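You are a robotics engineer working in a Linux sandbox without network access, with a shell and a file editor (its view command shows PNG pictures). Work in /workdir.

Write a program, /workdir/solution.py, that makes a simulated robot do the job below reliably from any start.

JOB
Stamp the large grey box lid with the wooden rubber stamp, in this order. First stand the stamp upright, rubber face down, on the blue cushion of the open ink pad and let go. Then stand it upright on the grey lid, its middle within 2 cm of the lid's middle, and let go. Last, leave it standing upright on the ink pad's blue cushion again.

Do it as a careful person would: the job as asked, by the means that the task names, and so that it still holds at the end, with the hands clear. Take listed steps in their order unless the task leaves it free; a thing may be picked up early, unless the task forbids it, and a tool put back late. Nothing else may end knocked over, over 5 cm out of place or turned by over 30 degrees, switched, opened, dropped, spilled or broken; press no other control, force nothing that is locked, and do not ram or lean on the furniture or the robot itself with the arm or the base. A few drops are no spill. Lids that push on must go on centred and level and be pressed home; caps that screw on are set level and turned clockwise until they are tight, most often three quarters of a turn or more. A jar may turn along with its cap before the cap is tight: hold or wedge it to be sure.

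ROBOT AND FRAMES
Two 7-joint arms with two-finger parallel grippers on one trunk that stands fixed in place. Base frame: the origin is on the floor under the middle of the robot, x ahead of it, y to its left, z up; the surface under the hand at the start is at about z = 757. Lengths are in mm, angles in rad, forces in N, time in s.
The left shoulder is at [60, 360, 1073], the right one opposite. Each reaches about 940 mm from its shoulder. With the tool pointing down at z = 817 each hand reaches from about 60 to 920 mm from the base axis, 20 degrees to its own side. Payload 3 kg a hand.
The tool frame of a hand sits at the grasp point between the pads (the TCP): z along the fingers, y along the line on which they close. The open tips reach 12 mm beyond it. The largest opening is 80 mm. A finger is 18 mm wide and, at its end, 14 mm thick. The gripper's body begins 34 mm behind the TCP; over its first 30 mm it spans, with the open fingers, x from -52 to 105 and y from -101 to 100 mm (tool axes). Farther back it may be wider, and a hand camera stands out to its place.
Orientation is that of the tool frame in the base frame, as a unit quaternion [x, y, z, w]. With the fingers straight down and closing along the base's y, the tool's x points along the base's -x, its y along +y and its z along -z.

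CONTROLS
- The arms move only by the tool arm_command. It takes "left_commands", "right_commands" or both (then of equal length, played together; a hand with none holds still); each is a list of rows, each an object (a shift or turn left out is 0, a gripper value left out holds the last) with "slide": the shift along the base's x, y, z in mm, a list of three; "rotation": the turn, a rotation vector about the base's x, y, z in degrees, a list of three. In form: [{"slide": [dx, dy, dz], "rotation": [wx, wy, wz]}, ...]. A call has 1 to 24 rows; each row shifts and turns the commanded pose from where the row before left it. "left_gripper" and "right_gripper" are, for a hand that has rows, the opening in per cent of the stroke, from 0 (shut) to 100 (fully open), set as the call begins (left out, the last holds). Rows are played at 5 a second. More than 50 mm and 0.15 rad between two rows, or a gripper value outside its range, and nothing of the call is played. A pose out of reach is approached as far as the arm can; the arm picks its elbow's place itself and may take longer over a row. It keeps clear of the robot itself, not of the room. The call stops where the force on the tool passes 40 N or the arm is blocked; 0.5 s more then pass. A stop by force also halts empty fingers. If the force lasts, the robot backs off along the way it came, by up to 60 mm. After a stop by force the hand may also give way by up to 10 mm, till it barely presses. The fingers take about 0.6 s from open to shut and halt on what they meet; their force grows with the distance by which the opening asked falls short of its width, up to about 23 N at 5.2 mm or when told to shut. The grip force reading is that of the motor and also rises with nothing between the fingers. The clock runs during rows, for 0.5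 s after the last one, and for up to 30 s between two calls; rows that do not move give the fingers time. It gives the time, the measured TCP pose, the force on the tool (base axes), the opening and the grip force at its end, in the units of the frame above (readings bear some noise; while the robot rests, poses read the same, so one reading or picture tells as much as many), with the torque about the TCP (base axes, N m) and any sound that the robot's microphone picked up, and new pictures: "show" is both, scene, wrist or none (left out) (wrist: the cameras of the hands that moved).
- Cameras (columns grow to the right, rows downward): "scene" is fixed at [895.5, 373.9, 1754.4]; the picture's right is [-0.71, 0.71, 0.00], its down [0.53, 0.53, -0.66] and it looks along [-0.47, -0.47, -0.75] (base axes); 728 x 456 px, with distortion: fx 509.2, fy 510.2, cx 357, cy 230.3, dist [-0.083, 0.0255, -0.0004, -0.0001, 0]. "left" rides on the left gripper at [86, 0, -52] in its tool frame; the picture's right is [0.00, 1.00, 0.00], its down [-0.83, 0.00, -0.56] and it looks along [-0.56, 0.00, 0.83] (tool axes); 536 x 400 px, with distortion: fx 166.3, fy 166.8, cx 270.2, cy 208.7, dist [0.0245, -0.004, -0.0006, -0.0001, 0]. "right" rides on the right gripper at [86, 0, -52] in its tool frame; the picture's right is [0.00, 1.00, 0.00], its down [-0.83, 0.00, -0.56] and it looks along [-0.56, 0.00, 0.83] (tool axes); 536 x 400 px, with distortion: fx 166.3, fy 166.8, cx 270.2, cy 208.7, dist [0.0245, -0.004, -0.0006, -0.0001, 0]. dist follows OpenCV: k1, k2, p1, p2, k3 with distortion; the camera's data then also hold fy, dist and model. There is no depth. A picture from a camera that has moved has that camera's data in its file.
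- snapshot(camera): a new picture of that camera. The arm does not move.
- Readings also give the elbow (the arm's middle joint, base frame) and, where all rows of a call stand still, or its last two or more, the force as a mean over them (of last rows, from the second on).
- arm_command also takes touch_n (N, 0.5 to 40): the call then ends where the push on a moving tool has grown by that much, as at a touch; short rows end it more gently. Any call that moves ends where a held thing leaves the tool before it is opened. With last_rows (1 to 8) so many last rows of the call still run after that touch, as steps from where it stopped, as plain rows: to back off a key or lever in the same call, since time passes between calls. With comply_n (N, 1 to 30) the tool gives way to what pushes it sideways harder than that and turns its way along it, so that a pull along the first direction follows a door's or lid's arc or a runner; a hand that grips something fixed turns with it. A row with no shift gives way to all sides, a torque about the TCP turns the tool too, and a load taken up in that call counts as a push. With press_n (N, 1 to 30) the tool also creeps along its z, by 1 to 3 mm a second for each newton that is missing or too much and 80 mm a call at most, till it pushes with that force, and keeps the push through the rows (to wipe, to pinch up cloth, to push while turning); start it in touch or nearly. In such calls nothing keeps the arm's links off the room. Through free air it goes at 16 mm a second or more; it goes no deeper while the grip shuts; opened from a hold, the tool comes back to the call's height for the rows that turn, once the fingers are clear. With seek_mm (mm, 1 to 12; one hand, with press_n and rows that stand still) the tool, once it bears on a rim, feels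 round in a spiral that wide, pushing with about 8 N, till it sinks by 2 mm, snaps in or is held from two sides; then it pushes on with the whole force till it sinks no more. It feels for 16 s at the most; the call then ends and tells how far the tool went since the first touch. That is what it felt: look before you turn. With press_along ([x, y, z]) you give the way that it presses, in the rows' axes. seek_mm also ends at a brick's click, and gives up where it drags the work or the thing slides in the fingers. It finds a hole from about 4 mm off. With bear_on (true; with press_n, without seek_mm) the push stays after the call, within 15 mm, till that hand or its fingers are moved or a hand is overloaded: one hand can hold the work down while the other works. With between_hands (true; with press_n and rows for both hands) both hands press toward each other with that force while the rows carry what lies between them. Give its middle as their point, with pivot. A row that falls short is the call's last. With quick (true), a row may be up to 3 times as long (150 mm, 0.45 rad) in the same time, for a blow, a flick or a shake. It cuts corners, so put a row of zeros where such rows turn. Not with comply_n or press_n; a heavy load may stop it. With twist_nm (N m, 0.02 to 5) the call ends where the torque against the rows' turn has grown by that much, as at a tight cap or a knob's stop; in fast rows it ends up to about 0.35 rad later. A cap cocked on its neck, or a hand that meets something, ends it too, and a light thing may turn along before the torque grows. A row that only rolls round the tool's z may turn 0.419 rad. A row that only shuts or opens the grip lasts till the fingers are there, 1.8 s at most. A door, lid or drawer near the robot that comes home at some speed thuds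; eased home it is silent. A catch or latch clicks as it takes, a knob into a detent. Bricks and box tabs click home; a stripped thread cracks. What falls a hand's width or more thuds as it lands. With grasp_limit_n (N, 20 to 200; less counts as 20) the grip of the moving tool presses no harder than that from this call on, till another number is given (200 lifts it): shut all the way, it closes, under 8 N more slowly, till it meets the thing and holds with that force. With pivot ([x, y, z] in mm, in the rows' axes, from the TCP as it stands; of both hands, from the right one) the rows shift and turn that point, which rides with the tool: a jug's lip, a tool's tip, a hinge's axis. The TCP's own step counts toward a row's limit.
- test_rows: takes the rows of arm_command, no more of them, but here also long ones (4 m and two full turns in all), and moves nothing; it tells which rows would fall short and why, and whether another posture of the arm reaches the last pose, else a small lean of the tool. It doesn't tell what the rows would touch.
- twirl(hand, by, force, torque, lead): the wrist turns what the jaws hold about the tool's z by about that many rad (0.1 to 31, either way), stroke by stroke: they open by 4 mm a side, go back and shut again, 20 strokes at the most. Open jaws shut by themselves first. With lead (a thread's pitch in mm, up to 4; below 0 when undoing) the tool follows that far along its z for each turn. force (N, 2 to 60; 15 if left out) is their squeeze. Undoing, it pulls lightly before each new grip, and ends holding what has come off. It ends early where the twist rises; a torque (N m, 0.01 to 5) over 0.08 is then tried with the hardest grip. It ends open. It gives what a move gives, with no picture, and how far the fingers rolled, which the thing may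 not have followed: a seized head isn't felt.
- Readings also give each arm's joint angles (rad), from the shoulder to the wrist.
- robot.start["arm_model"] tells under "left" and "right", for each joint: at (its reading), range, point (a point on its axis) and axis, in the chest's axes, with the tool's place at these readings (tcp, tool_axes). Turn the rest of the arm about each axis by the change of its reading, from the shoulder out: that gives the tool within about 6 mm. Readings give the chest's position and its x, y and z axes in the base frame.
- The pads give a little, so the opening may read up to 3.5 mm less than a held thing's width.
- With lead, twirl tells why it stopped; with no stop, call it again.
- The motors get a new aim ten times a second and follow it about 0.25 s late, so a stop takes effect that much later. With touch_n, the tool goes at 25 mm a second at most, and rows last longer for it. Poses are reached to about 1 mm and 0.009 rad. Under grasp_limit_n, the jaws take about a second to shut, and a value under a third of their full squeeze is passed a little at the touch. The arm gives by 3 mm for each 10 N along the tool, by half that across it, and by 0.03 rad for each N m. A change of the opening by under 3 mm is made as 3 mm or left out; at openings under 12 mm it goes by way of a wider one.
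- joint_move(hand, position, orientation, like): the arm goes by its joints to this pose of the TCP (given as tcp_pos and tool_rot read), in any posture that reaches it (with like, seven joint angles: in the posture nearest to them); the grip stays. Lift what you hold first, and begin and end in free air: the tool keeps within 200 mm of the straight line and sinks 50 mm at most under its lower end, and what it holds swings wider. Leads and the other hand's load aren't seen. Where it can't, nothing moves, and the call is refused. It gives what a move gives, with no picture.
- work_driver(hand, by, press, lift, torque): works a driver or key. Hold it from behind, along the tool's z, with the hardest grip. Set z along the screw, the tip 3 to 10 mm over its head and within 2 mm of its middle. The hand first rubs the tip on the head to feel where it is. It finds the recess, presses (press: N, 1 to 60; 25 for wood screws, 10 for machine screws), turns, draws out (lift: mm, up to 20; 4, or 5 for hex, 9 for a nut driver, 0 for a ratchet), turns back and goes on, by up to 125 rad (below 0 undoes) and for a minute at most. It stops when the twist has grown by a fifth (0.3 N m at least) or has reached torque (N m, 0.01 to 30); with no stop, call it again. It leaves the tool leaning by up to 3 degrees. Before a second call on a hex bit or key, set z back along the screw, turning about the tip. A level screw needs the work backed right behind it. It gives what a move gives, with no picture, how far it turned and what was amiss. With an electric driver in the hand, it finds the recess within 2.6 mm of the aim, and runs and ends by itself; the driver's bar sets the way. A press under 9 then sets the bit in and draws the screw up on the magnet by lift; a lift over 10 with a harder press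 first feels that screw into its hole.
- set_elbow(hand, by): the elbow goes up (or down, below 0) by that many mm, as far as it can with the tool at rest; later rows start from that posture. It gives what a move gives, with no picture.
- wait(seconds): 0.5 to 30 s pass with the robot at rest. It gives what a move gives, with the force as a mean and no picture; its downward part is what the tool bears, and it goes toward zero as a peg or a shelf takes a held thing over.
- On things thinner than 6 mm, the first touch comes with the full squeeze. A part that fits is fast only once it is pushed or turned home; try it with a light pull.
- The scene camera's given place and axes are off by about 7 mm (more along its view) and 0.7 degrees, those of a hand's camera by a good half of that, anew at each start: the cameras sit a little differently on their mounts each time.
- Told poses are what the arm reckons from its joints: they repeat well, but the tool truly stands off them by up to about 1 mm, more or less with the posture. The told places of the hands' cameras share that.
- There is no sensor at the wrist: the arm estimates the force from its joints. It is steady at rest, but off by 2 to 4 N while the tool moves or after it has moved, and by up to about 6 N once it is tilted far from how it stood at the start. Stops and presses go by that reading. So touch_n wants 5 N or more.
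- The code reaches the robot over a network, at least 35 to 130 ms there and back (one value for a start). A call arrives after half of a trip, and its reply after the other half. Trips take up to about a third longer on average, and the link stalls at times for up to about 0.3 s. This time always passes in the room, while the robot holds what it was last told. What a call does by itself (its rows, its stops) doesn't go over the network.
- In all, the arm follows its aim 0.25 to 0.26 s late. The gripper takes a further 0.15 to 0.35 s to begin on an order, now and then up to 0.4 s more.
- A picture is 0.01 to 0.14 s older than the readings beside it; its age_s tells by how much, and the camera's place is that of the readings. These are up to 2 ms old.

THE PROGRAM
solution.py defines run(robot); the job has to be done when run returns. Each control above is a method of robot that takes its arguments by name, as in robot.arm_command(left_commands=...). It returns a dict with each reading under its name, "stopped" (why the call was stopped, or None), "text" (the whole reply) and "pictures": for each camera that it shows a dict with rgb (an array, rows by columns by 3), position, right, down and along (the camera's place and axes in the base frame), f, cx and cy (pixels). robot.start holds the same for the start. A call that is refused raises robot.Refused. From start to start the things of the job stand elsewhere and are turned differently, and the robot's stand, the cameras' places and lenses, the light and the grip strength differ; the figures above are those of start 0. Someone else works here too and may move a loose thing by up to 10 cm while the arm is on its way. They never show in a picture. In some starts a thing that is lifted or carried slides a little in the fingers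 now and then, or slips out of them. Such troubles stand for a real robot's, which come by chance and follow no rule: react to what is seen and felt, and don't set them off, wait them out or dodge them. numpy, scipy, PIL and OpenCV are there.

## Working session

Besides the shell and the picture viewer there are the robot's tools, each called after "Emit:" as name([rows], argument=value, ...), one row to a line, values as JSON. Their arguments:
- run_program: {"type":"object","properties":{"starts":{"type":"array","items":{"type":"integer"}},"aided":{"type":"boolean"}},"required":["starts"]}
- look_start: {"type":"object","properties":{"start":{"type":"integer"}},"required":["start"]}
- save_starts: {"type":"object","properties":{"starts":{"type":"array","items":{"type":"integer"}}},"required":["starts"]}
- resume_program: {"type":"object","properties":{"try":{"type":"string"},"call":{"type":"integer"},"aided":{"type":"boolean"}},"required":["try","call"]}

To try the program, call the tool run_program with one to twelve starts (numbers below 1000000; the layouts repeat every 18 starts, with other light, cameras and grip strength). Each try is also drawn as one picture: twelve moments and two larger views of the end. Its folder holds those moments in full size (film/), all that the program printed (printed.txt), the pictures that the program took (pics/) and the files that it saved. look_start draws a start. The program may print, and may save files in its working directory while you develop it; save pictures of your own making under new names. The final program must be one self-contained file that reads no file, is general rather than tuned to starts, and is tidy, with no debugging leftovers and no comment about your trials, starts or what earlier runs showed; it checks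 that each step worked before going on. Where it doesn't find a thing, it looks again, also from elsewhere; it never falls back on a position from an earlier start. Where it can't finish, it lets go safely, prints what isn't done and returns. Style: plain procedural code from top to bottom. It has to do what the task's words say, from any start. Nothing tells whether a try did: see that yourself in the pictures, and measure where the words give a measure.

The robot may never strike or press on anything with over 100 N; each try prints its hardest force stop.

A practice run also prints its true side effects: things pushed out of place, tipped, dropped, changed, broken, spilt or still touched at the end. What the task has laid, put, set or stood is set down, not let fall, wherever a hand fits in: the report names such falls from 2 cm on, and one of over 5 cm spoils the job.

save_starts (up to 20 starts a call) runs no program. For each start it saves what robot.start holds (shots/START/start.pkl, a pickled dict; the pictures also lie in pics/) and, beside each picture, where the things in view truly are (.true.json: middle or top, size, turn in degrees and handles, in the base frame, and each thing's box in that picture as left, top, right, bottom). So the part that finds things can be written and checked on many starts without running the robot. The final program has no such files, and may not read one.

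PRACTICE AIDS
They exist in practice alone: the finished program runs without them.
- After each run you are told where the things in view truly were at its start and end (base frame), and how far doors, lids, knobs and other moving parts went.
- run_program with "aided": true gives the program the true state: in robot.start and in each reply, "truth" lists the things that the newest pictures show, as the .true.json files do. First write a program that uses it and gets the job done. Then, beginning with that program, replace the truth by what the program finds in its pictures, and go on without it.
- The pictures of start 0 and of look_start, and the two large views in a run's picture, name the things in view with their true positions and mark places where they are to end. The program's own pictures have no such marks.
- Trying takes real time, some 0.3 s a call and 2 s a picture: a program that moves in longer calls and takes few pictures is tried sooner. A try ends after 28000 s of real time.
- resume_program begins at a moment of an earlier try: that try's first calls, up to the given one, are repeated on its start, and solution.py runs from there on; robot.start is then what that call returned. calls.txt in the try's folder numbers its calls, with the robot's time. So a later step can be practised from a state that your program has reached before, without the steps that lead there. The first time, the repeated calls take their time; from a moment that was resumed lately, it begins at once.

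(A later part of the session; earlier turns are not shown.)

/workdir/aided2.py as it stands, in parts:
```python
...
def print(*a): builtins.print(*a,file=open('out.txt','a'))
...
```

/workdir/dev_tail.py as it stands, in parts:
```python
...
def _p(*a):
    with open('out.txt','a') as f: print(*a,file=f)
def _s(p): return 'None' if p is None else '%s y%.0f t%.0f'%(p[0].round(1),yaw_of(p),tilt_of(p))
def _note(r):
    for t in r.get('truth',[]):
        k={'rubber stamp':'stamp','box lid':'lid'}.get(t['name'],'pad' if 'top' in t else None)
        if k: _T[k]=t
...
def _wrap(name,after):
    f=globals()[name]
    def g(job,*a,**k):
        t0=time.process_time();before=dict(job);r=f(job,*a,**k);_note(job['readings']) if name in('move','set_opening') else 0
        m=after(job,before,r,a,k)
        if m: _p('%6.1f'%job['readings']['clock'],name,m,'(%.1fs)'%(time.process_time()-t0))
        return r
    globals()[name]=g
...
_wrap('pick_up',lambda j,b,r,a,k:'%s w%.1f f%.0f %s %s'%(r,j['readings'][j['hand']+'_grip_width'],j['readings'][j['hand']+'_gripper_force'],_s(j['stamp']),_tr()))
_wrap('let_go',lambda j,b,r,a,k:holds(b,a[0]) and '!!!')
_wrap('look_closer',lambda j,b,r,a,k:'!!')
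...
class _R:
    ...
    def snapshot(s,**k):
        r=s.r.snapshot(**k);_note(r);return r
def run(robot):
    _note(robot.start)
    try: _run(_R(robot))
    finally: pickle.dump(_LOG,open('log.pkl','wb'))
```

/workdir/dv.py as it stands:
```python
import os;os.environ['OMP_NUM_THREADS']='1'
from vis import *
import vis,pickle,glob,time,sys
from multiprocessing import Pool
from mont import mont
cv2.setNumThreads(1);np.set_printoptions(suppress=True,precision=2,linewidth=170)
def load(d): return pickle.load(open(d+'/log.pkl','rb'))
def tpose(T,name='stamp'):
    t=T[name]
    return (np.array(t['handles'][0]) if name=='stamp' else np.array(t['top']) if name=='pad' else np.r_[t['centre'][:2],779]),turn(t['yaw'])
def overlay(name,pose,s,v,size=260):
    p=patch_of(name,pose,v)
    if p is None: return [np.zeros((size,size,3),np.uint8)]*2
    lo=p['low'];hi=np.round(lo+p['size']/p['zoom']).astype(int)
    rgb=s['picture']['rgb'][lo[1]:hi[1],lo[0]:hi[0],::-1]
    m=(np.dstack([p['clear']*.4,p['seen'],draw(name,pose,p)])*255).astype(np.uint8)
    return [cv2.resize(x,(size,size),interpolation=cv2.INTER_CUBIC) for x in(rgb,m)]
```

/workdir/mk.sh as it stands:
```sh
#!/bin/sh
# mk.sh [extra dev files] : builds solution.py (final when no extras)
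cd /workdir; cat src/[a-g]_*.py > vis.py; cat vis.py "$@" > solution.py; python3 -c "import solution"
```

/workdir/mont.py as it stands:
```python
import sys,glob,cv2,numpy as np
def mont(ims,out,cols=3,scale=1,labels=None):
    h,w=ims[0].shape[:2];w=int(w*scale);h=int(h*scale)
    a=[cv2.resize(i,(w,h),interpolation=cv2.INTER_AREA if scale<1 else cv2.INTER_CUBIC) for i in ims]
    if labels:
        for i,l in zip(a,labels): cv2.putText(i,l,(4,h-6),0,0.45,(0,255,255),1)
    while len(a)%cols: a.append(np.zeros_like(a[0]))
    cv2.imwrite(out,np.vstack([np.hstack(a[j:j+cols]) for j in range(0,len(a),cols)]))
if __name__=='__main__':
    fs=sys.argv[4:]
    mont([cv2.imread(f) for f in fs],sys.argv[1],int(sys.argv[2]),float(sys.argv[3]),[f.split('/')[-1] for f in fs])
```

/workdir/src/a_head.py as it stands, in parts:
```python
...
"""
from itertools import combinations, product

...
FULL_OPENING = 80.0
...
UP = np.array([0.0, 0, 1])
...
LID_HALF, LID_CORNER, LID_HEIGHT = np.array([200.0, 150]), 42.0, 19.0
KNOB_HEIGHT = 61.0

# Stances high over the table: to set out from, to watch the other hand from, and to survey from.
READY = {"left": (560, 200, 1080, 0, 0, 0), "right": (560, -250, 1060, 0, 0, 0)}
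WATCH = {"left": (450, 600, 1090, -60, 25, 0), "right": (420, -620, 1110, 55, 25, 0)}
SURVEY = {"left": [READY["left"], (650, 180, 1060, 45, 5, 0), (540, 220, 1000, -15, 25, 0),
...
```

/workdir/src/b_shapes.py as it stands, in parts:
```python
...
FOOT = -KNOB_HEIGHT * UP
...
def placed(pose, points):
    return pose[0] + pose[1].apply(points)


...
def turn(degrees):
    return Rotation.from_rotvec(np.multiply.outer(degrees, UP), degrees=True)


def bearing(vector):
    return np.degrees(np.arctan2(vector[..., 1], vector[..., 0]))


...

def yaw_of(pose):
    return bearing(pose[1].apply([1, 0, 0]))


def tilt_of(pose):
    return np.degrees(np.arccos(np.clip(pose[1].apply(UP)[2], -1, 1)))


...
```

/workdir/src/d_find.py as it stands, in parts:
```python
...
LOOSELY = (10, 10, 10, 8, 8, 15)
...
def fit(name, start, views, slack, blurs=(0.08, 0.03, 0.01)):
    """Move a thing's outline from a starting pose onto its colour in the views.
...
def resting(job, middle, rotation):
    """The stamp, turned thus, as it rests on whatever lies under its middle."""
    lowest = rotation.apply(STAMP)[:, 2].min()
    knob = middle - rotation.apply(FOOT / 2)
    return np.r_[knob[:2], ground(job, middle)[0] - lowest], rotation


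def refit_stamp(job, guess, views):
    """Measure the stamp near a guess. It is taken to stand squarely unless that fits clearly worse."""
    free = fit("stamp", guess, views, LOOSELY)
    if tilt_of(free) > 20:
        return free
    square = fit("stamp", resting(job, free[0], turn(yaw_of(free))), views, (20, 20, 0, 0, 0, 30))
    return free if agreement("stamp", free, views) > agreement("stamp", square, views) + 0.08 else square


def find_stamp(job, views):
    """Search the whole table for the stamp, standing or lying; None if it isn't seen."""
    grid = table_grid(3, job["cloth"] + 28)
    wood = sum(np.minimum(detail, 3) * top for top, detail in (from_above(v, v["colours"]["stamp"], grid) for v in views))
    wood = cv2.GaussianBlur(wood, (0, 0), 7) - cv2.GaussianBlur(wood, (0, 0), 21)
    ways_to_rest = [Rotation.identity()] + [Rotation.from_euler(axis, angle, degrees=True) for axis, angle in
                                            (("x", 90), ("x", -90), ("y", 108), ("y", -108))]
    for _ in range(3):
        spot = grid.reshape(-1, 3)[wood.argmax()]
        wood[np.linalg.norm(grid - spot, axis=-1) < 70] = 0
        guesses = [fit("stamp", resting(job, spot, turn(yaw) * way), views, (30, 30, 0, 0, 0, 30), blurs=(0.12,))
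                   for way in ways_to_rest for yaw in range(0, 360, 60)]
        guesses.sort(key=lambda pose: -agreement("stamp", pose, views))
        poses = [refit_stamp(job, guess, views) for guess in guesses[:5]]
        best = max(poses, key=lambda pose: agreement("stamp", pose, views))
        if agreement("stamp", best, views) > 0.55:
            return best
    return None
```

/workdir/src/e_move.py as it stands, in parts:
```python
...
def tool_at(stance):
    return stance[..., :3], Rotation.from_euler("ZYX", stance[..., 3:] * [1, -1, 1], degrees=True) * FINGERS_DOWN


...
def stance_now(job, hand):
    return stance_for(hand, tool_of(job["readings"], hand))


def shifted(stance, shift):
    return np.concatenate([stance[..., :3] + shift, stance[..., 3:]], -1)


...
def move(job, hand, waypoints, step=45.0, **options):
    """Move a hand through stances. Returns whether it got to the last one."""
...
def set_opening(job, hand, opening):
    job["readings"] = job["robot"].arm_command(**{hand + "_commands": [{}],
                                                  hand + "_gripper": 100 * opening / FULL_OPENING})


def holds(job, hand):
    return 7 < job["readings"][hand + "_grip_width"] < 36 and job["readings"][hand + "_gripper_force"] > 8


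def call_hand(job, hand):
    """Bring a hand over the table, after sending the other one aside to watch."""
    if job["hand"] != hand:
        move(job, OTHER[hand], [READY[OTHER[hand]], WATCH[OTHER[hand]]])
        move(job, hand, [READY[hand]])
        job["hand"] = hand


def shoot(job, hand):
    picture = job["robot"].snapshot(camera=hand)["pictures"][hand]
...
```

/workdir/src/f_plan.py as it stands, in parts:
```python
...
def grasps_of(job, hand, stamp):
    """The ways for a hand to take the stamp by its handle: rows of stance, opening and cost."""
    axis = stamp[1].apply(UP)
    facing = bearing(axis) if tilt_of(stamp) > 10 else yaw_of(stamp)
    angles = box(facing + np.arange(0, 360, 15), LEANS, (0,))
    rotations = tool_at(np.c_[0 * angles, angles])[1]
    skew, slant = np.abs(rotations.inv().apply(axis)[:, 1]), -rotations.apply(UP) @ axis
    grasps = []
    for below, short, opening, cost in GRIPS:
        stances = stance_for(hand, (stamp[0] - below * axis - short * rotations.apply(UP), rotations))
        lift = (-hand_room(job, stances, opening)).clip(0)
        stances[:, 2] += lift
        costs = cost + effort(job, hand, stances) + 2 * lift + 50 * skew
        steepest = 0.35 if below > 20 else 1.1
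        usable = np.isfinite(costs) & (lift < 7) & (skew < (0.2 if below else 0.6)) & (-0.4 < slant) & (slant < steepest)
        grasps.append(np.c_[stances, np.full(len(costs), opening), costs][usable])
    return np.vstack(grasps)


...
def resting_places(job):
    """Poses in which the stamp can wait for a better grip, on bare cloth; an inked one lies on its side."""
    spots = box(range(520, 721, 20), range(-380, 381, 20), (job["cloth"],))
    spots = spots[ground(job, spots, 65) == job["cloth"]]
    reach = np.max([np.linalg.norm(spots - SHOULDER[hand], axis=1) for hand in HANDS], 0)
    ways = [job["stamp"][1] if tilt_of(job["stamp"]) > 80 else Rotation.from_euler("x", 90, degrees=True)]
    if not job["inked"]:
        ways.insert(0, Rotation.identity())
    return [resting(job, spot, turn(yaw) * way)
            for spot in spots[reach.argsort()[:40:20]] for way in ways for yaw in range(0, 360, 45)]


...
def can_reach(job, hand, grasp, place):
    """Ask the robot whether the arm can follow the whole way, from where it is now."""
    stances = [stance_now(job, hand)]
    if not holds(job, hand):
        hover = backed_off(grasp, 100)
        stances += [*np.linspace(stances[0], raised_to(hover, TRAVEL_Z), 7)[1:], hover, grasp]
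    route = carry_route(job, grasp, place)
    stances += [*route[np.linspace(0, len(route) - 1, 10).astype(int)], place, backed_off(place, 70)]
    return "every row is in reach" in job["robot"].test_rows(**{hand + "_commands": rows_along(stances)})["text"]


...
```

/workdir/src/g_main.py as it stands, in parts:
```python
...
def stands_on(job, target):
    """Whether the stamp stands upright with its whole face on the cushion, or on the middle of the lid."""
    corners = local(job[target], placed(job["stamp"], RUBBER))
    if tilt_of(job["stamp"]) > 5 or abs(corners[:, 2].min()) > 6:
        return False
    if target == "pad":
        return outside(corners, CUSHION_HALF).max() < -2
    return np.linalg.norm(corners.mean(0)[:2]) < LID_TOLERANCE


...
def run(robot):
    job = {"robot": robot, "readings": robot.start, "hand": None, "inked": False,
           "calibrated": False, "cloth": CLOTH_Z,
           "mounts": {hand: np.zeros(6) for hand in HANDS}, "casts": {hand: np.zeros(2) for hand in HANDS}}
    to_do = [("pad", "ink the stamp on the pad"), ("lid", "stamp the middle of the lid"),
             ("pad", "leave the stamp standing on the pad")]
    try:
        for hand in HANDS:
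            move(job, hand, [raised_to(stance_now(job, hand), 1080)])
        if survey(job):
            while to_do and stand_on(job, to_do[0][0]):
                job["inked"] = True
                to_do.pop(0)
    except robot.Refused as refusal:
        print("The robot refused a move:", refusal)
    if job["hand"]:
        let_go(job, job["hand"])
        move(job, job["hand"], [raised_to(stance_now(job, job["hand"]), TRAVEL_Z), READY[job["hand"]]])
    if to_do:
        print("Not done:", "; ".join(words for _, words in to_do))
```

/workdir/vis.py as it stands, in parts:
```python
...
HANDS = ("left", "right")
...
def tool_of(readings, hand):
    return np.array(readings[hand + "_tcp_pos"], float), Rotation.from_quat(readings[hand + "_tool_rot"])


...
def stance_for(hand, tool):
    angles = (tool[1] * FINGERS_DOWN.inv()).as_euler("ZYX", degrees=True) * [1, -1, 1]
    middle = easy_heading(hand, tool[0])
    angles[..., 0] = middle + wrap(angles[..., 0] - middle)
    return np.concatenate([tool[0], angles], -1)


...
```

View /workdir/pics/t1.png

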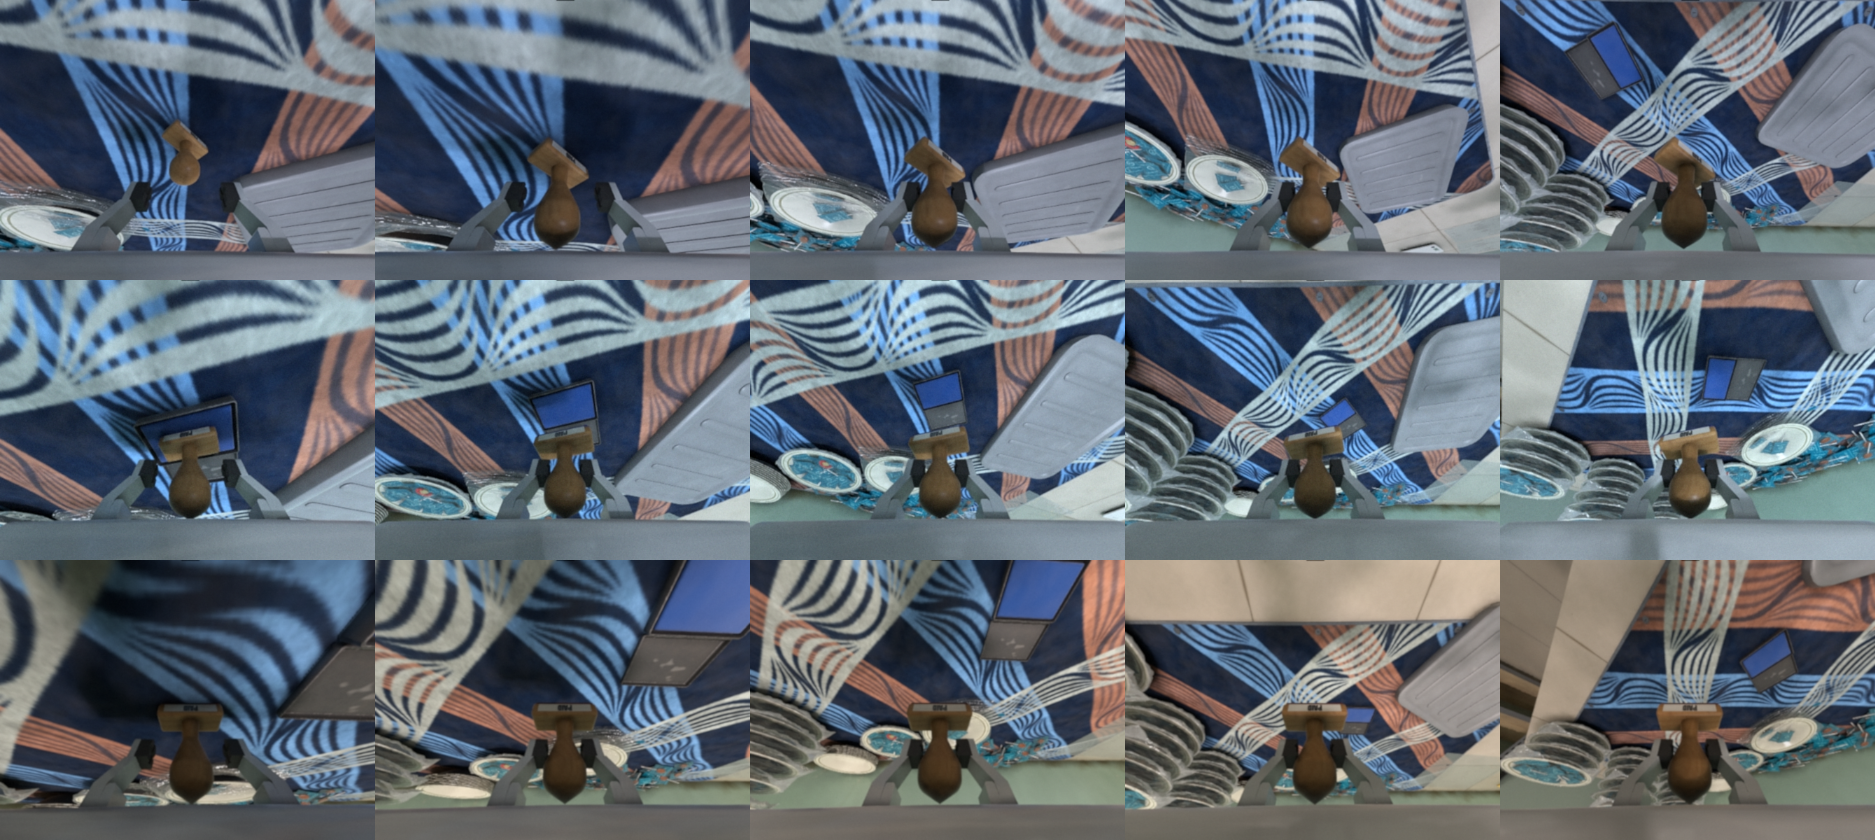

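```bash
cd /workdir && python3 - <<'E'
s=open('dev_tail.py').read()
s=s.replace("""        r=s.r.snapshot(**k);_note(r);return r
""","""        r=s.r.snapshot(**k);_note(r);return r
    def arm_command(s,**k):
        r=s.r.arm_command(**k);h='left' if 'left_commands' in k else 'right'
        with open('cmds.txt','a') as f: print(r['clock'],h,len(k[h+'_commands']),{a:b for a,b in k.items() if 'comm' not in a},r[h+'_tcp_pos'],'w',r[h+'_grip_width'],'f',r[h+'_gripper_force'],'F',r[h+'_wrist_force'],'J',r[h+'_joint angles'],r['stopped'],'|',r['text'].split('\\n')[0][:400],file=f)
        return r
""")
open('dev_tail.py','w').write(s)
E
cat > dev_x.py <<'E'
def take_stock(job,hand): raise SystemExit if 0 else job['robot'].Refused('dev stop')
E
./mk.sh dev_tail.py dev_x.py
```

```text
(no output)
```

Emit:
run_program(starts=[21], aided=true)

```text
start 21: the program ran to its end; ended at 59 s after 45 calls; force stops 0; side effects: none; picture: runs/011_start21/film.png
truly, at the start (base frame, mm): rubber stamp middle [852.0, -233.0, 799.0], turned -90.0 degrees; ink pad top [749.0, -81.0, 774.0], turned -93.0 degrees; box lid middle [649.0, 256.0, 772.0], turned -121.0 degrees; ink pad middle [785.0, -83.0, 768.0], turned -93.0 degrees
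truly, at the end (base frame, mm): rubber stamp middle [748.0, -82.0, 813.0], turned -93.0 degrees; ink pad top [749.0, -81.0, 774.0], turned -93.0 degrees; box lid middle [649.0, 256.0, 772.0], turned -121.0 degrees; ink pad middle [785.0, -83.0, 768.0], turned -93.0 degrees
The robot refused a move: dev stop
Not done: ink the stamp on the pad; stamp the middle of the lid; leave the stamp standing on the pad
```

```bash
cd /workdir && tail -n 12 runs/011_start21/cmds.txt | cut -c1-330
```

```text
37.8 right 1 {'right_gripper': np.float64(75.0)} [560.6, -249.9, 1060.1] w 60.0 f 0.0 F [-0.4, 0.3, -1.2] J [0.218, -0.087, -0.002, 2.199, 0.0, 1.037, 0.215] None | clock: 37.8
40.0 right 7 {} [836.9, -234.2, 950.1] w 60.0 f 0.1 F [-0.8, -0.1, -2.8] J [0.18, 0.799, -0.021, 1.229, -0.016, 0.944, 0.183] None | clock: 40.0
41.1 right 2 {} [837.1, -234.7, 897.3] w 60.0 f 0.1 F [-1.2, -0.3, 1.9] J [0.178, 0.864, -0.019, 1.253, -0.017, 0.852, 0.185] None | clock: 41.1
42.4 right 3 {} [843.8, -233.5, 852.6] w 60.0 f 0.1 F [-0.1, 1.2, 0.5] J [0.176, 0.963, -0.019, 1.196, -0.017, 0.81, 0.187] None | clock: 42.4
45.1 right 10 {'touch_n': 9} [851.6, -233.5, 807.9] w 60.0 f 0.1 F [0.1, 2.1, 0.3] J [0.176, 1.077, -0.019, 1.107, -0.019, 0.782, 0.182] None | clock: 45.1
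46.9 right 1 {'right_gripper': 0.0} [851.5, -233.6, 807.7] w 27.0 f 40.3 F [0.0, 2.0, 0.5] J [0.176, 1.077, -0.019, 1.108, -0.019, 0.782, 0.182] None | clock: 46.9
47.7 right 1 {} [850.8, -233.5, 819.0] w 27.0 f 40.4 F [-0.2, 1.0, -1.5] J [0.176, 1.052, -0.019, 1.122, -0.019, 0.794, 0.182] None | clock: 47.7
50.0 right 7 {} [783.4, -132.0, 836.7] w 27.0 f 40.0 F [1.2, -0.4, -1.1] J [0.349, 0.864, -0.044, 1.422, -0.049, 0.693, 0.386] None | clock: 50.0
51.6 right 4 {} [748.2, -82.4, 835.1] w 27.0 f 40.6 F [-1.1, 1.1, -0.9] J [0.435, 0.817, -0.051, 1.513, -0.054, 0.653, 0.497] None | clock: 51.6
54.0 right 10 {'touch_n': 6} [748.1, -81.7, 821.7] w 27.0 f 40.2 F [-0.9, 0.1, 1.8] J [0.433, 0.841, -0.049, 1.506, -0.054, 0.634, 0.497] stopped in row 7 (right hand): the force on the tool changed by as much as was asked; the commanded pose now lies on the row's line, as far along as the tool got | clock: 54.0
55.2 right 1 {'right_gripper': 75.0} [748.1, -81.8, 821.7] w 60.0 f 0.1 F [-1.1, 0.0, 1.7] J [0.433, 0.841, -0.049, 1.506, -0.054, 0.634, 0.497] None | clock: 55.2
58.5 right 10 {} [559.6, -249.0, 1060.3] w 60.0 f 0.1 F [-1.2, 1.1, -1.4] J [0.304, -0.094, -0.084, 2.208, -0.009, 1.03, 0.225] None | clock: 58.5
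```

```bash
cd /workdir && cat > t2.py <<'E'
from dv import *
L=load('runs/010_start4')
for e in L:
    r=e['readings']
    if r['clock']>160 and e['hand']=='right':
        print(e['tag'],r['clock'],stance_for('right',tool_of(r,'right')).round(0),r['right_joint angles'],r['right_elbow'],r['left_tcp_pos'])
        if 243<r['clock']<254: print('   ',[l for l in r['text'].split('\n') if not l.startswith(('left','right_','chest','clock'))])
st=pickle.load(open(glob.glob('shots/*/start.pkl')[0],'rb'))
for h in HANDS: print(h,[(j['range']) for j in st['arm_model'][h]['joints']] if 'joints' in st['arm_model'][h] else st['arm_model'][h])
E
python3 t2.py | cut -c1-420
```

```text
survey 162.4 [ 470. -290.  991.   10.   25.    0.] [0.206, -0.408, -0.051, 2.896, -0.054, 0.218, 0.035] [12.0, -374.1, 1395.9] [450.1, 189.0, 1020.6]
survey 167.9 [ 510. -400. 1060.   70.    5.    0.] [0.48, -0.337, -0.569, 2.414, -0.11, 1.0, -1.232] [46.1, -416.9, 1394.0] [510.2, 300.3, 1079.2]
pick_up 186.1 [ 690. -289.  951.  -58.  -38.    0.] [0.185, 0.637, -0.302, 1.497, 0.691, 1.525, 0.703] [311.9, -338.0, 1280.0] [449.5, 601.2, 1090.3]
pick_up 187.4 [ 691. -290.  847.  -58.  -38.    0.] [0.164, 0.789, -0.262, 1.51, 0.731, 1.377, 0.618] [339.9, -334.7, 1239.1] [449.5, 601.0, 1090.5]
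pick_up 188.8 [ 677. -266.  811.  -59.  -38.   -1.] [0.192, 0.819, -0.239, 1.559, 0.754, 1.302, 0.613] [344.0, -324.9, 1229.9] [449.7, 600.8, 1090.5]
pick_up 191.4 [ 663. -243.  777.  -58.  -38.   -0.] [0.218, 0.841, -0.209, 1.613, 0.784, 1.215, 0.583] [346.1, -314.0, 1223.2] [449.8, 600.9, 1090.5]
carry 194.2 [ 662. -243.  794.  -58.  -38.    0.] [0.243, 0.806, -0.239, 1.634, 0.794, 1.232, 0.583] [340.2, -311.1, 1234.1] [449.9, 600.9, 1090.4]
carry 196.9 [ 577. -315.  813.  -65.    3.    0.] [0.716, 0.464, -0.565, 2.316, 0.463, 0.459, 0.915] [242.8, -260.1, 1324.0] [449.9, 601.0, 1090.3]
carry 199.6 [ 490. -387.  841.  -72.   43.    1.] [1.58, 0.853, -1.206, 2.695, 0.188, 0.204, 1.545] [135.0, -102.3, 1258.0] [449.5, 600.9, 1090.6]
carry 201.6 [ 463. -410.  836.  -74.   57.   -0.] [1.7, 1.105, -1.154, 2.737, 0.227, 0.255, 1.702] [97.0, -55.2, 1185.0] [449.7, 601.1, 1090.4]
take_stock 216.3 [ 446. -353.  860.  -75.   57.   -0.] [1.937, 1.072, -1.25, 2.742, 0.234, 0.461, 1.728] [28.6, -61.0, 1200.9] [449.0, 596.7, 1090.7]
take_stock 217.6 [ 446. -353.  990.  -74.   57.   -0.] [2.208, 1.082, -1.695, 2.777, 0.122, 0.686, 1.524] [-36.9, -91.1, 1230.0] [449.0, 596.8, 1090.6]
pick_up 225.8 [ 463. -418.  951.   -1.   -0.   -0.] [2.255, 0.307, -2.367, 2.662, 0.319, 0.73, -0.353] [80.0, -293.0, 1392.1] [448.8, 596.9, 1090.7]
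pick_up 226.9 [ 464. -417.  912.   -1.    0.    0.] [2.185, 0.183, -2.288, 2.688, 0.258, 0.586, -0.304] [109.0, -321.1, 1393.9] [448.9, 596.6, 1090.8]
pick_up 228.3 [ 464. -413.  867.   -1.   -0.   -0.] [2.07, -0.007, -2.201, 2.705, -0.024, 0.435, -0.087] [142.9, -373.0, 1388.9] [448.8, 597.0, 1090.7]
pick_up 231.0 [ 464. -414.  822.   -1.   -0.   -0.] [2.204, -0.213, -2.428, 2.679, -0.449, 0.332, 0.215] [179.1, -430.9, 1369.0] [449.0, 596.8, 1090.7]
carry 233.8 [ 463. -415.  835.   -1.   -0.   -0.] [2.14, -0.161, -2.344, 2.691, -0.342, 0.358, 0.134] [167.9, -418.9, 1375.9] [449.0, 596.6, 1090.8]
carry 236.1 [ 492. -287.  821.    4.    0.   -0.] [2.41, -0.332, -2.349, 2.564, -0.618, 0.41, 0.532] [215.9, -422.1, 1353.2] [448.8, 596.7, 1090.8]
carry 238.4 [ 522. -161.  821.    9.    0.    0.] [2.573, -0.572, -2.241, 2.325, -0.831, 0.604, 0.815] [275.0, -421.0, 1311.1] [448.8, 596.7, 1090.8]
carry 241.0 [552. -33. 844.  14.  -0.   0.] [2.728, -0.874, -2.072, 1.995, -0.993, 0.929, 0.944] [334.1, -402.0, 1245.0] [449.0, 596.7, 1090.8]
carry 243.8 [575.  71. 844.  19.   0.  -0.] [2.859, -1.621, -1.576, 1.623, -1.627, 1.573, 1.004] [386.0, -368.9, 1056.9] [449.2, 596.5, 1090.8]
    ['right hand out of reach, approached as far as the arm can: row 7 (row 7: joint 1 at its end (1 is at the shoulder); short by 22.0 mm and 0.017 rad)', "right joints allow a turn about the tool's z of: [1.047, -4.538]"]
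take_stock 252.4 [575.  71. 898.  19.  -0.  -0.] [2.859, -1.499, -1.559, 1.62, -1.501, 1.583, 1.0] [386.2, -369.1, 1096.9] [449.0, 596.8, 1090.7]
    ["right joints allow a turn about the tool's z of: [1.047, -4.538]"]
take_stock 253.5 [576.  70. 929.  19.   0.  -0.] [2.859, -1.356, -1.611, 1.611, -1.36, 1.527, 0.99] [380.0, -366.7, 1137.0] [448.9, 596.8, 1090.7]
    ['right hand out of reach, approached as far as the arm can: row 2 (row 2: joint 1 at its end (1 is at the shoulder); short by 31.0 mm and 0.0 rad)', "right joints allow a turn about the tool's z of: [1.047, -4.538]"]
carry 277.0 [ 420. -620. 1110.   55.   25.    0.] [0.876, -1.457, -1.126, 2.257, -0.85, 1.552, -0.852] [-81.1, -646.0, 1143.9] [575.7, 70.7, 842.7]
carry 279.2 [ 420. -620. 1110.   55.   25.    0.] [0.876, -1.457, -1.126, 2.257, -0.85, 1.552, -0.852] [-81.1, -646.0, 1143.9] [600.1, 181.5, 839.5]
carry 280.8 [ 420. -620. 1110.   55.   25.    0.] [0.876, -1.456, -1.126, 2.257, -0.85, 1.552, -0.852] [-81.1, -646.0, 1143.9] [604.1, 199.8, 838.8]
take_stock 286.9 [ 420. -620. 1110.   55.   25.    0.] [0.876, -1.456, -1.126, 2.257, -0.85, 1.552, -0.852] [-81.0, -646.0, 1145.1] [604.6, 198.6, 990.6]
pick_up 301.2 [604. 199. 949.  26.  -0.  -0.] [1.087, 1.011, -0.567, 0.923, 0.485, 1.326, 0.183] [241.0, -111.0, 1182.2] [449.5, 600.0, 1089.1]
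pick_up 302.1 [606. 200. 919.  26.   0.   0.] [1.11, 1.04, -0.593, 0.969, 0.532, 1.258, 0.161] [238.0, -104.8, 1174.0] [449.7, 599.8, 1089.2]
pick_up 303.4 [602. 200. 871.  25.   0.   0.] [1.114, 1.082, -0.567, 1.012, 0.539, 1.176, 0.161] [237.0, -100.1, 1160.0] [449.6, 600.0, 1089.1]
pick_up 305.9 [604. 199. 827.  26.  -0.  -0.] [1.087, 1.159, -0.536, 0.974, 0.541, 1.138, 0.159] [245.1, -97.9, 1135.0] [449.6, 600.0, 1089.1]
carry 308.9 [604. 200. 839.  26.  -0.  -0.] [1.089, 1.141, -0.539, 0.974, 0.532, 1.154, 0.161] [244.0, -99.2, 1140.1] [449.7, 600.0, 1089.1]
carry 311.8 [574.  72. 844.  21.  -0.  -0.] [1.237, 0.785, -0.625, 1.688, 0.574, 0.866, -0.009] [194.1, -120.2, 1249.0] [449.7, 599.9, 1089.1]
carry 314.8 [545. -54. 816.  19.   0.   0.] [1.248, 0.625, -0.668, 2.091, 0.66, 0.641, -0.206] [184.1, -150.9, 1291.1] [449.7, 599.9, 1089.1]
carry 317.5 [ 516. -180.  815.   16.    0.    0.] [1.19, 0.463, -0.733, 2.386, 0.689, 0.497, -0.398] [183.8, -199.0, 1329.0] [449.7, 600.0, 1089.1]
carry 320.1 [ 486. -307.  816.   14.    0.    0.] [1.059, 0.342, -0.81, 2.587, 0.696, 0.389, -0.62] [190.0, -249.9, 1352.1] [449.6, 600.2, 1089.1]
carry 322.4 [ 463. -413.  831.   12.    1.    0.] [0.962, 0.246, -0.974, 2.677, 0.607, 0.374, -0.773] [186.0, -299.0, 1367.9] [449.6, 600.2, 1089.1]
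take_stock 327.6 [ 463. -412.  887.   11.    1.   -0.] [1.042, -0.169, -1.232, 2.707, -0.326, 0.499, -0.098] [113.9, -422.0, 1388.9] [449.9, 599.8, 1089.0]
take_stock 328.9 [ 461. -413.  990.   11.    1.    0.] [0.763, -0.506, -0.908, 2.623, -0.499, 0.902, 0.042] [26.0, -482.0, 1374.1] [449.9, 599.9, 1089.0]
left {'at': [0.07435, 0.10193, 0.08081, 1.99526, -0.00925, 1.0451, 0.15917], 'range': [[-2.86234, 2.86234], [-1.72788, 1.72788], [-2.86234, 2.86234], [0.10472, 3.03687], [-2.86234, 2.86234], [-0.57596, 3.12414], [-3.64774, 2.07694]], 'point': [[60.0, 360.0, 0.0], [60.0, 360.0, 0.0], [92.1, 357.6, 314.4], [173.1, 344.9, 306.0], [542.0, 286.4, 184.5], [542.0, 286.4, 184.5], [628.9, 272.4, 77.5]], 'axis': [[0.0, 0.0, -1
right {'at': [-0.83793, 0.08517, 0.06231, 2.20103, -0.00873, 0.85626, -0.77004], 'range': [[-2.86234, 2.86234], [-1.72788, 1.72788], [-2.86234, 2.86234], [0.10472, 3.03687], [-2.86234, 2.86234], [-0.57596, 3.12414], [-3.64774, 2.07694]], 'point': [[60.0, -360.0, 0.0], [60.0, -360.0, 0.0], [78.0, -380.0, 314.9], [136.7, -437.5, 307.9], [382.9, -677.7, 118.3], [382.9, -677.7, 118.3], [445.9, -739.1, 11.3]], 'axis': [[0
```

```bash
cd /workdir && grep -h "ready\|READY" -n src/*.py | head -20; python3 - <<'E'
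from dv import *
L=load('runs/010_start8')
for e in L[:8]:
    r=e['readings'];h=e['hand'];print(h,stance_for(h,tool_of(r,h)).round(0),r[h+'_joint angles'])
import re
# spread of joints 3 and 5 at take_stock in normal runs
for d in sorted(glob.glob('runs/010_*')+glob.glob('runs/008_*')):
    L=load(d)
    print(d,[(h[0],round(max(abs(e['readings'][h+'_joint angles'][2]) for e in L),2),round(max(abs(e['readings'][h+'_joint angles'][4]) for e in L),2)) for h in HANDS])
E
```

```text
36:READY = {"left": (560, 200, 1080, 0, 0, 0), "right": (560, -250, 1060, 0, 0, 0)}
38:SURVEY = {"left": [READY["left"], (650, 180, 1060, 45, 5, 0), (540, 220, 1000, -15, 25, 0),
40:          "right": [READY["right"], (600, -220, 1040, -45, 5, 0), (560, -260, 970, 10, 25, 0),
74:        move(job, OTHER[hand], [READY[OTHER[hand]], WATCH[OTHER[hand]]])
75:        move(job, hand, [READY[hand]])
101:            move(job, hand, [READY[hand]])
138:        move(job, job["hand"], [raised_to(stance_now(job, job["hand"]), TRAVEL_Z), READY[job["hand"]]])
left [ 561.  200. 1080.    0.   -0.    0.] [0.298, -0.072, 0.01, 2.129, 0.002, 1.084, 0.307]
right [ 560. -249. 1060.   -0.   -0.    0.] [-0.023, -0.096, 0.236, 2.208, 0.028, 1.025, 0.197]
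left [ 650.  180. 1060.   45.    5.    0.] [0.318, 0.194, -0.002, 1.855, -0.089, 1.056, 1.148]
right [ 600. -219. 1040.  -45.    5.   -0.] [-0.002, 0.045, 0.281, 2.108, -0.112, 0.955, 1.124]
left [539. 219. 999. -15.  25.   0.] [0.374, -0.169, -0.098, 2.635, -0.087, 0.239, 0.086]
right [ 560. -259.  969.   10.   25.   -0.] [0.045, -0.066, 0.155, 2.623, -0.007, 0.143, 0.035]
left [ 600.  330. 1060.  -70.    5.   -0.] [0.456, -0.026, -0.421, 2.136, 0.087, 1.0, -1.232]
right [ 599. -370. 1040.   70.    5.    0.] [0.049, -0.003, -0.091, 2.162, 0.101, 0.963, -1.323]
runs/008_start0 [('l', 1.13, 0.17), ('r', 1.94, 0.76)]
runs/008_start1 [('l', 1.05, 0.12), ('r', 1.97, 0.81)]
runs/008_start17 [('l', 1.09, 0.1), ('r', 0.74, 0.72)]
runs/010_start13 [('l', 1.07, 0.51), ('r', 0.47, 0.14)]
runs/010_start14 [('l', 1.09, 0.1), ('r', 0.18, 0.11)]
runs/010_start16 [('l', 1.1, 0.11), ('r', 0.36, 0.24)]
runs/010_start17 [('l', 2.08, 0.46), ('r', 0.84, 1.31)]
runs/010_start19 [('l', 1.08, 0.11), ('r', 2.52, 0.67)]
runs/010_start20 [('l', 1.14, 0.36), ('r', 0.72, 0.18)]
runs/010_start21 [('l', 1.11, 0.24), ('r', 1.2, 1.17)]
runs/010_start22 [('l', 1.1, 0.11), ('r', 0.69, 0.67)]
runs/010_start4 [('l', 1.22, 0.68), ('r', 2.43, 1.63)]
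runs/010_start8 [('l', 1.13, 0.15), ('r', 0.28, 0.25)]
```

```bash
cd /workdir && python3 - <<'E'
def sub(f,a,b):
    s=open(f).read(); assert s.count(a)==1,(f,a,s.count(a)); open(f,'w').write(s.replace(a,b))
sub('src/a_head.py','from itertools import','from contextlib import suppress\nfrom itertools import')
sub('src/a_head.py','WATCH = {','READY_JOINTS = {"left": [0.3, -0.07, 0, 2.13, 0, 1.08, 0.3], "right": [0.2, -0.09, 0, 2.2, 0, 1.04, 0.2]}\nWATCH = {')
sub('src/e_move.py','''                                                  hand + "_gripper": 100 * opening / FULL_OPENING})
''','''                                                  hand + "_gripper": 100 * opening / FULL_OPENING})
    job["shut"][hand] = opening == 0
''')
sub('src/e_move.py','''    return 7 < job["readings"][hand + "_grip_width"] < 36 and job["readings"][hand + "_gripper_force"] > 8
''','''    """Whether something keeps the fingers apart although they were told to shut."""
    return job["shut"][hand] and job["readings"][hand + "_grip_width"] > 6


def unwind(job, hand):
    """Bring an arm back to its plain posture if its upper arm or forearm has wound far round."""
    if np.abs(job["readings"][hand + "_joint angles"])[[2, 4]].max() > 0.9:
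        move(job, hand, [READY[hand]])
        position, rotation = tool_at(np.array(READY[hand], float))
        with suppress(job["robot"].Refused):
            job["readings"] = job["robot"].joint_move(hand=hand, position=position.tolist(),
                                                      orientation=rotation.as_quat().tolist(),
                                                      like=READY_JOINTS[hand])
''')
sub('src/e_move.py','''        job["hand"] = hand
''','''        job["hand"] = hand
    if not holds(job, hand):
        unwind(job, hand)
''')
sub('src/g_main.py','''    if not holds(job, hand):
        set_opening(job, hand, plan["opening"])
''','''    if not holds(job, hand) or job["readings"][hand + "_grip_width"] > 36:
        set_opening(job, hand, plan["opening"])
''')
sub('src/g_main.py','''"hand": None, "inked": False,''','''"hand": None, "shut": dict.fromkeys(HANDS, False), "inked": False,''')
sub('src/d_find.py','''    """Measure the stamp near a guess. It is taken to stand squarely unless that fits clearly worse."""
    free = fit("stamp", guess, views, LOOSELY)
    if tilt_of(free) > 20:
        return free
    square = fit("stamp", resting(job, free[0], turn(yaw_of(free))), views, (20, 20, 0, 0, 0, 30))
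''','''    """Measure the stamp near a guess. It is taken to rest squarely unless that fits clearly worse."""
    free = fit("stamp", guess, views, LOOSELY)
    way = min(WAYS_TO_REST, key=lambda way: tilt_of(free[1] * way.inv()))
    twist = free[1] * way.inv()
    if tilt_of(twist) > 20:
        return free
    square = resting(job, placed(free, FOOT / 2), turn(yaw_of(twist)) * way)
    square = fit("stamp", square, views, (20, 20, 0, 0, 0, 30))
''')
sub('src/d_find.py','''    ways_to_rest = [Rotation.identity()] + [Rotation.from_euler(axis, angle, degrees=True) for axis, angle in
                                            (("x", 90), ("x", -90), ("y", 108), ("y", -108))]
''','')
sub('src/d_find.py','for way in ways_to_rest','for way in WAYS_TO_REST')
sub('src/a_head.py','KNOB_HEIGHT = 61.0\n','''KNOB_HEIGHT = 61.0
WAYS_TO_REST = [Rotation.from_euler(axis, angle, degrees=True)
                for axis, angle in (("x", 0), ("x", 89), ("x", -89), ("y", 108), ("y", -108))]
''')
sub('src/b_shapes.py','''def yaw_of(pose):
    return bearing(pose[1].apply([1, 0, 0]))''','''def yaw_of(rotation):
    return bearing(rotation.apply([1, 0, 0]))''')
sub('src/b_shapes.py','''def tilt_of(pose):
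    return np.degrees(np.arccos(np.clip(pose[1].apply(UP)[2], -1, 1)))''','''def tilt_of(rotation):
    return np.degrees(np.arccos(np.clip(rotation.apply(UP)[2], -1, 1)))''')
sub('src/f_plan.py','if tilt_of(stamp) > 10 else yaw_of(stamp)','if tilt_of(stamp[1]) > 10 else yaw_of(stamp[1])')
sub('src/f_plan.py','''[job["stamp"][1] if tilt_of(job["stamp"]) > 80 else Rotation.from_euler("x", 90, degrees=True)]''','''[job["stamp"][1] if tilt_of(job["stamp"][1]) > 80 else WAYS_TO_REST[1]]''')
sub('src/g_main.py','tilt_of(job["stamp"]) > 5','tilt_of(job["stamp"][1]) > 5')
sub('dev_tail.py','yaw_of(p),tilt_of(p)','yaw_of(p[1]),tilt_of(p[1])')
sub('dev_tail.py',"_wrap('let_go',lambda j,b,r,a,k:holds(b,a[0]) and '!!!')","_wrap('let_go',lambda j,b,r,a,k:b['readings'] is not j['readings'] and '!!!')\n_wrap('unwind',lambda j,b,r,a,k:b['readings'] is not j['readings'] and '%s %s -> %s'%(a[0],b['readings'][a[0]+'_joint angles'],j['readings'][a[0]+'_joint angles']))")
sub('dev_tail.py',",'|',r['text'].split('\\n')[0][:400],file=f)",",'|',[l for l in r['text'].split('\\n') if 'reach' in l or 'sound' in l or 'hear' in l],file=f)")
E
cat > dev_drop.py <<'E'

# dev harness: topple the stamp once during a carry
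_ml=move_loaded;_H={'n':0}
def move_loaded(job,hand,waypoints,**options):
    r=_ml(job,hand,waypoints,**options)
    if 'rng' not in _H:
        _H['rng']=np.random.default_rng(int(abs(sum(job['robot'].start['pictures']['scene']['position']))*10));_H['at']=_H['rng'].integers(1,11)
    if not options: _H['n']+=1
    if not options and _H['n']==_H['at'] and holds(job,hand):
        g=_H['rng'];s=stance_now(job,hand);t=s+[*g.uniform(-30,30,2),14,g.uniform(-40,40),0,0];t[4]=s[4]-48 if s[4]>5 or g.random()<.5 else s[4]+42
        move(job,hand,[shifted(s,25*UP),t]);set_opening(job,hand,60);move(job,hand,[shifted(t,30*UP),shifted(s,30*UP)]);set_opening(job,hand,0)
        _p('       HARNESS DROP')
    return r
E
./mk.sh dev_tail.py dev_drop.py
```

```text
(no output)
```

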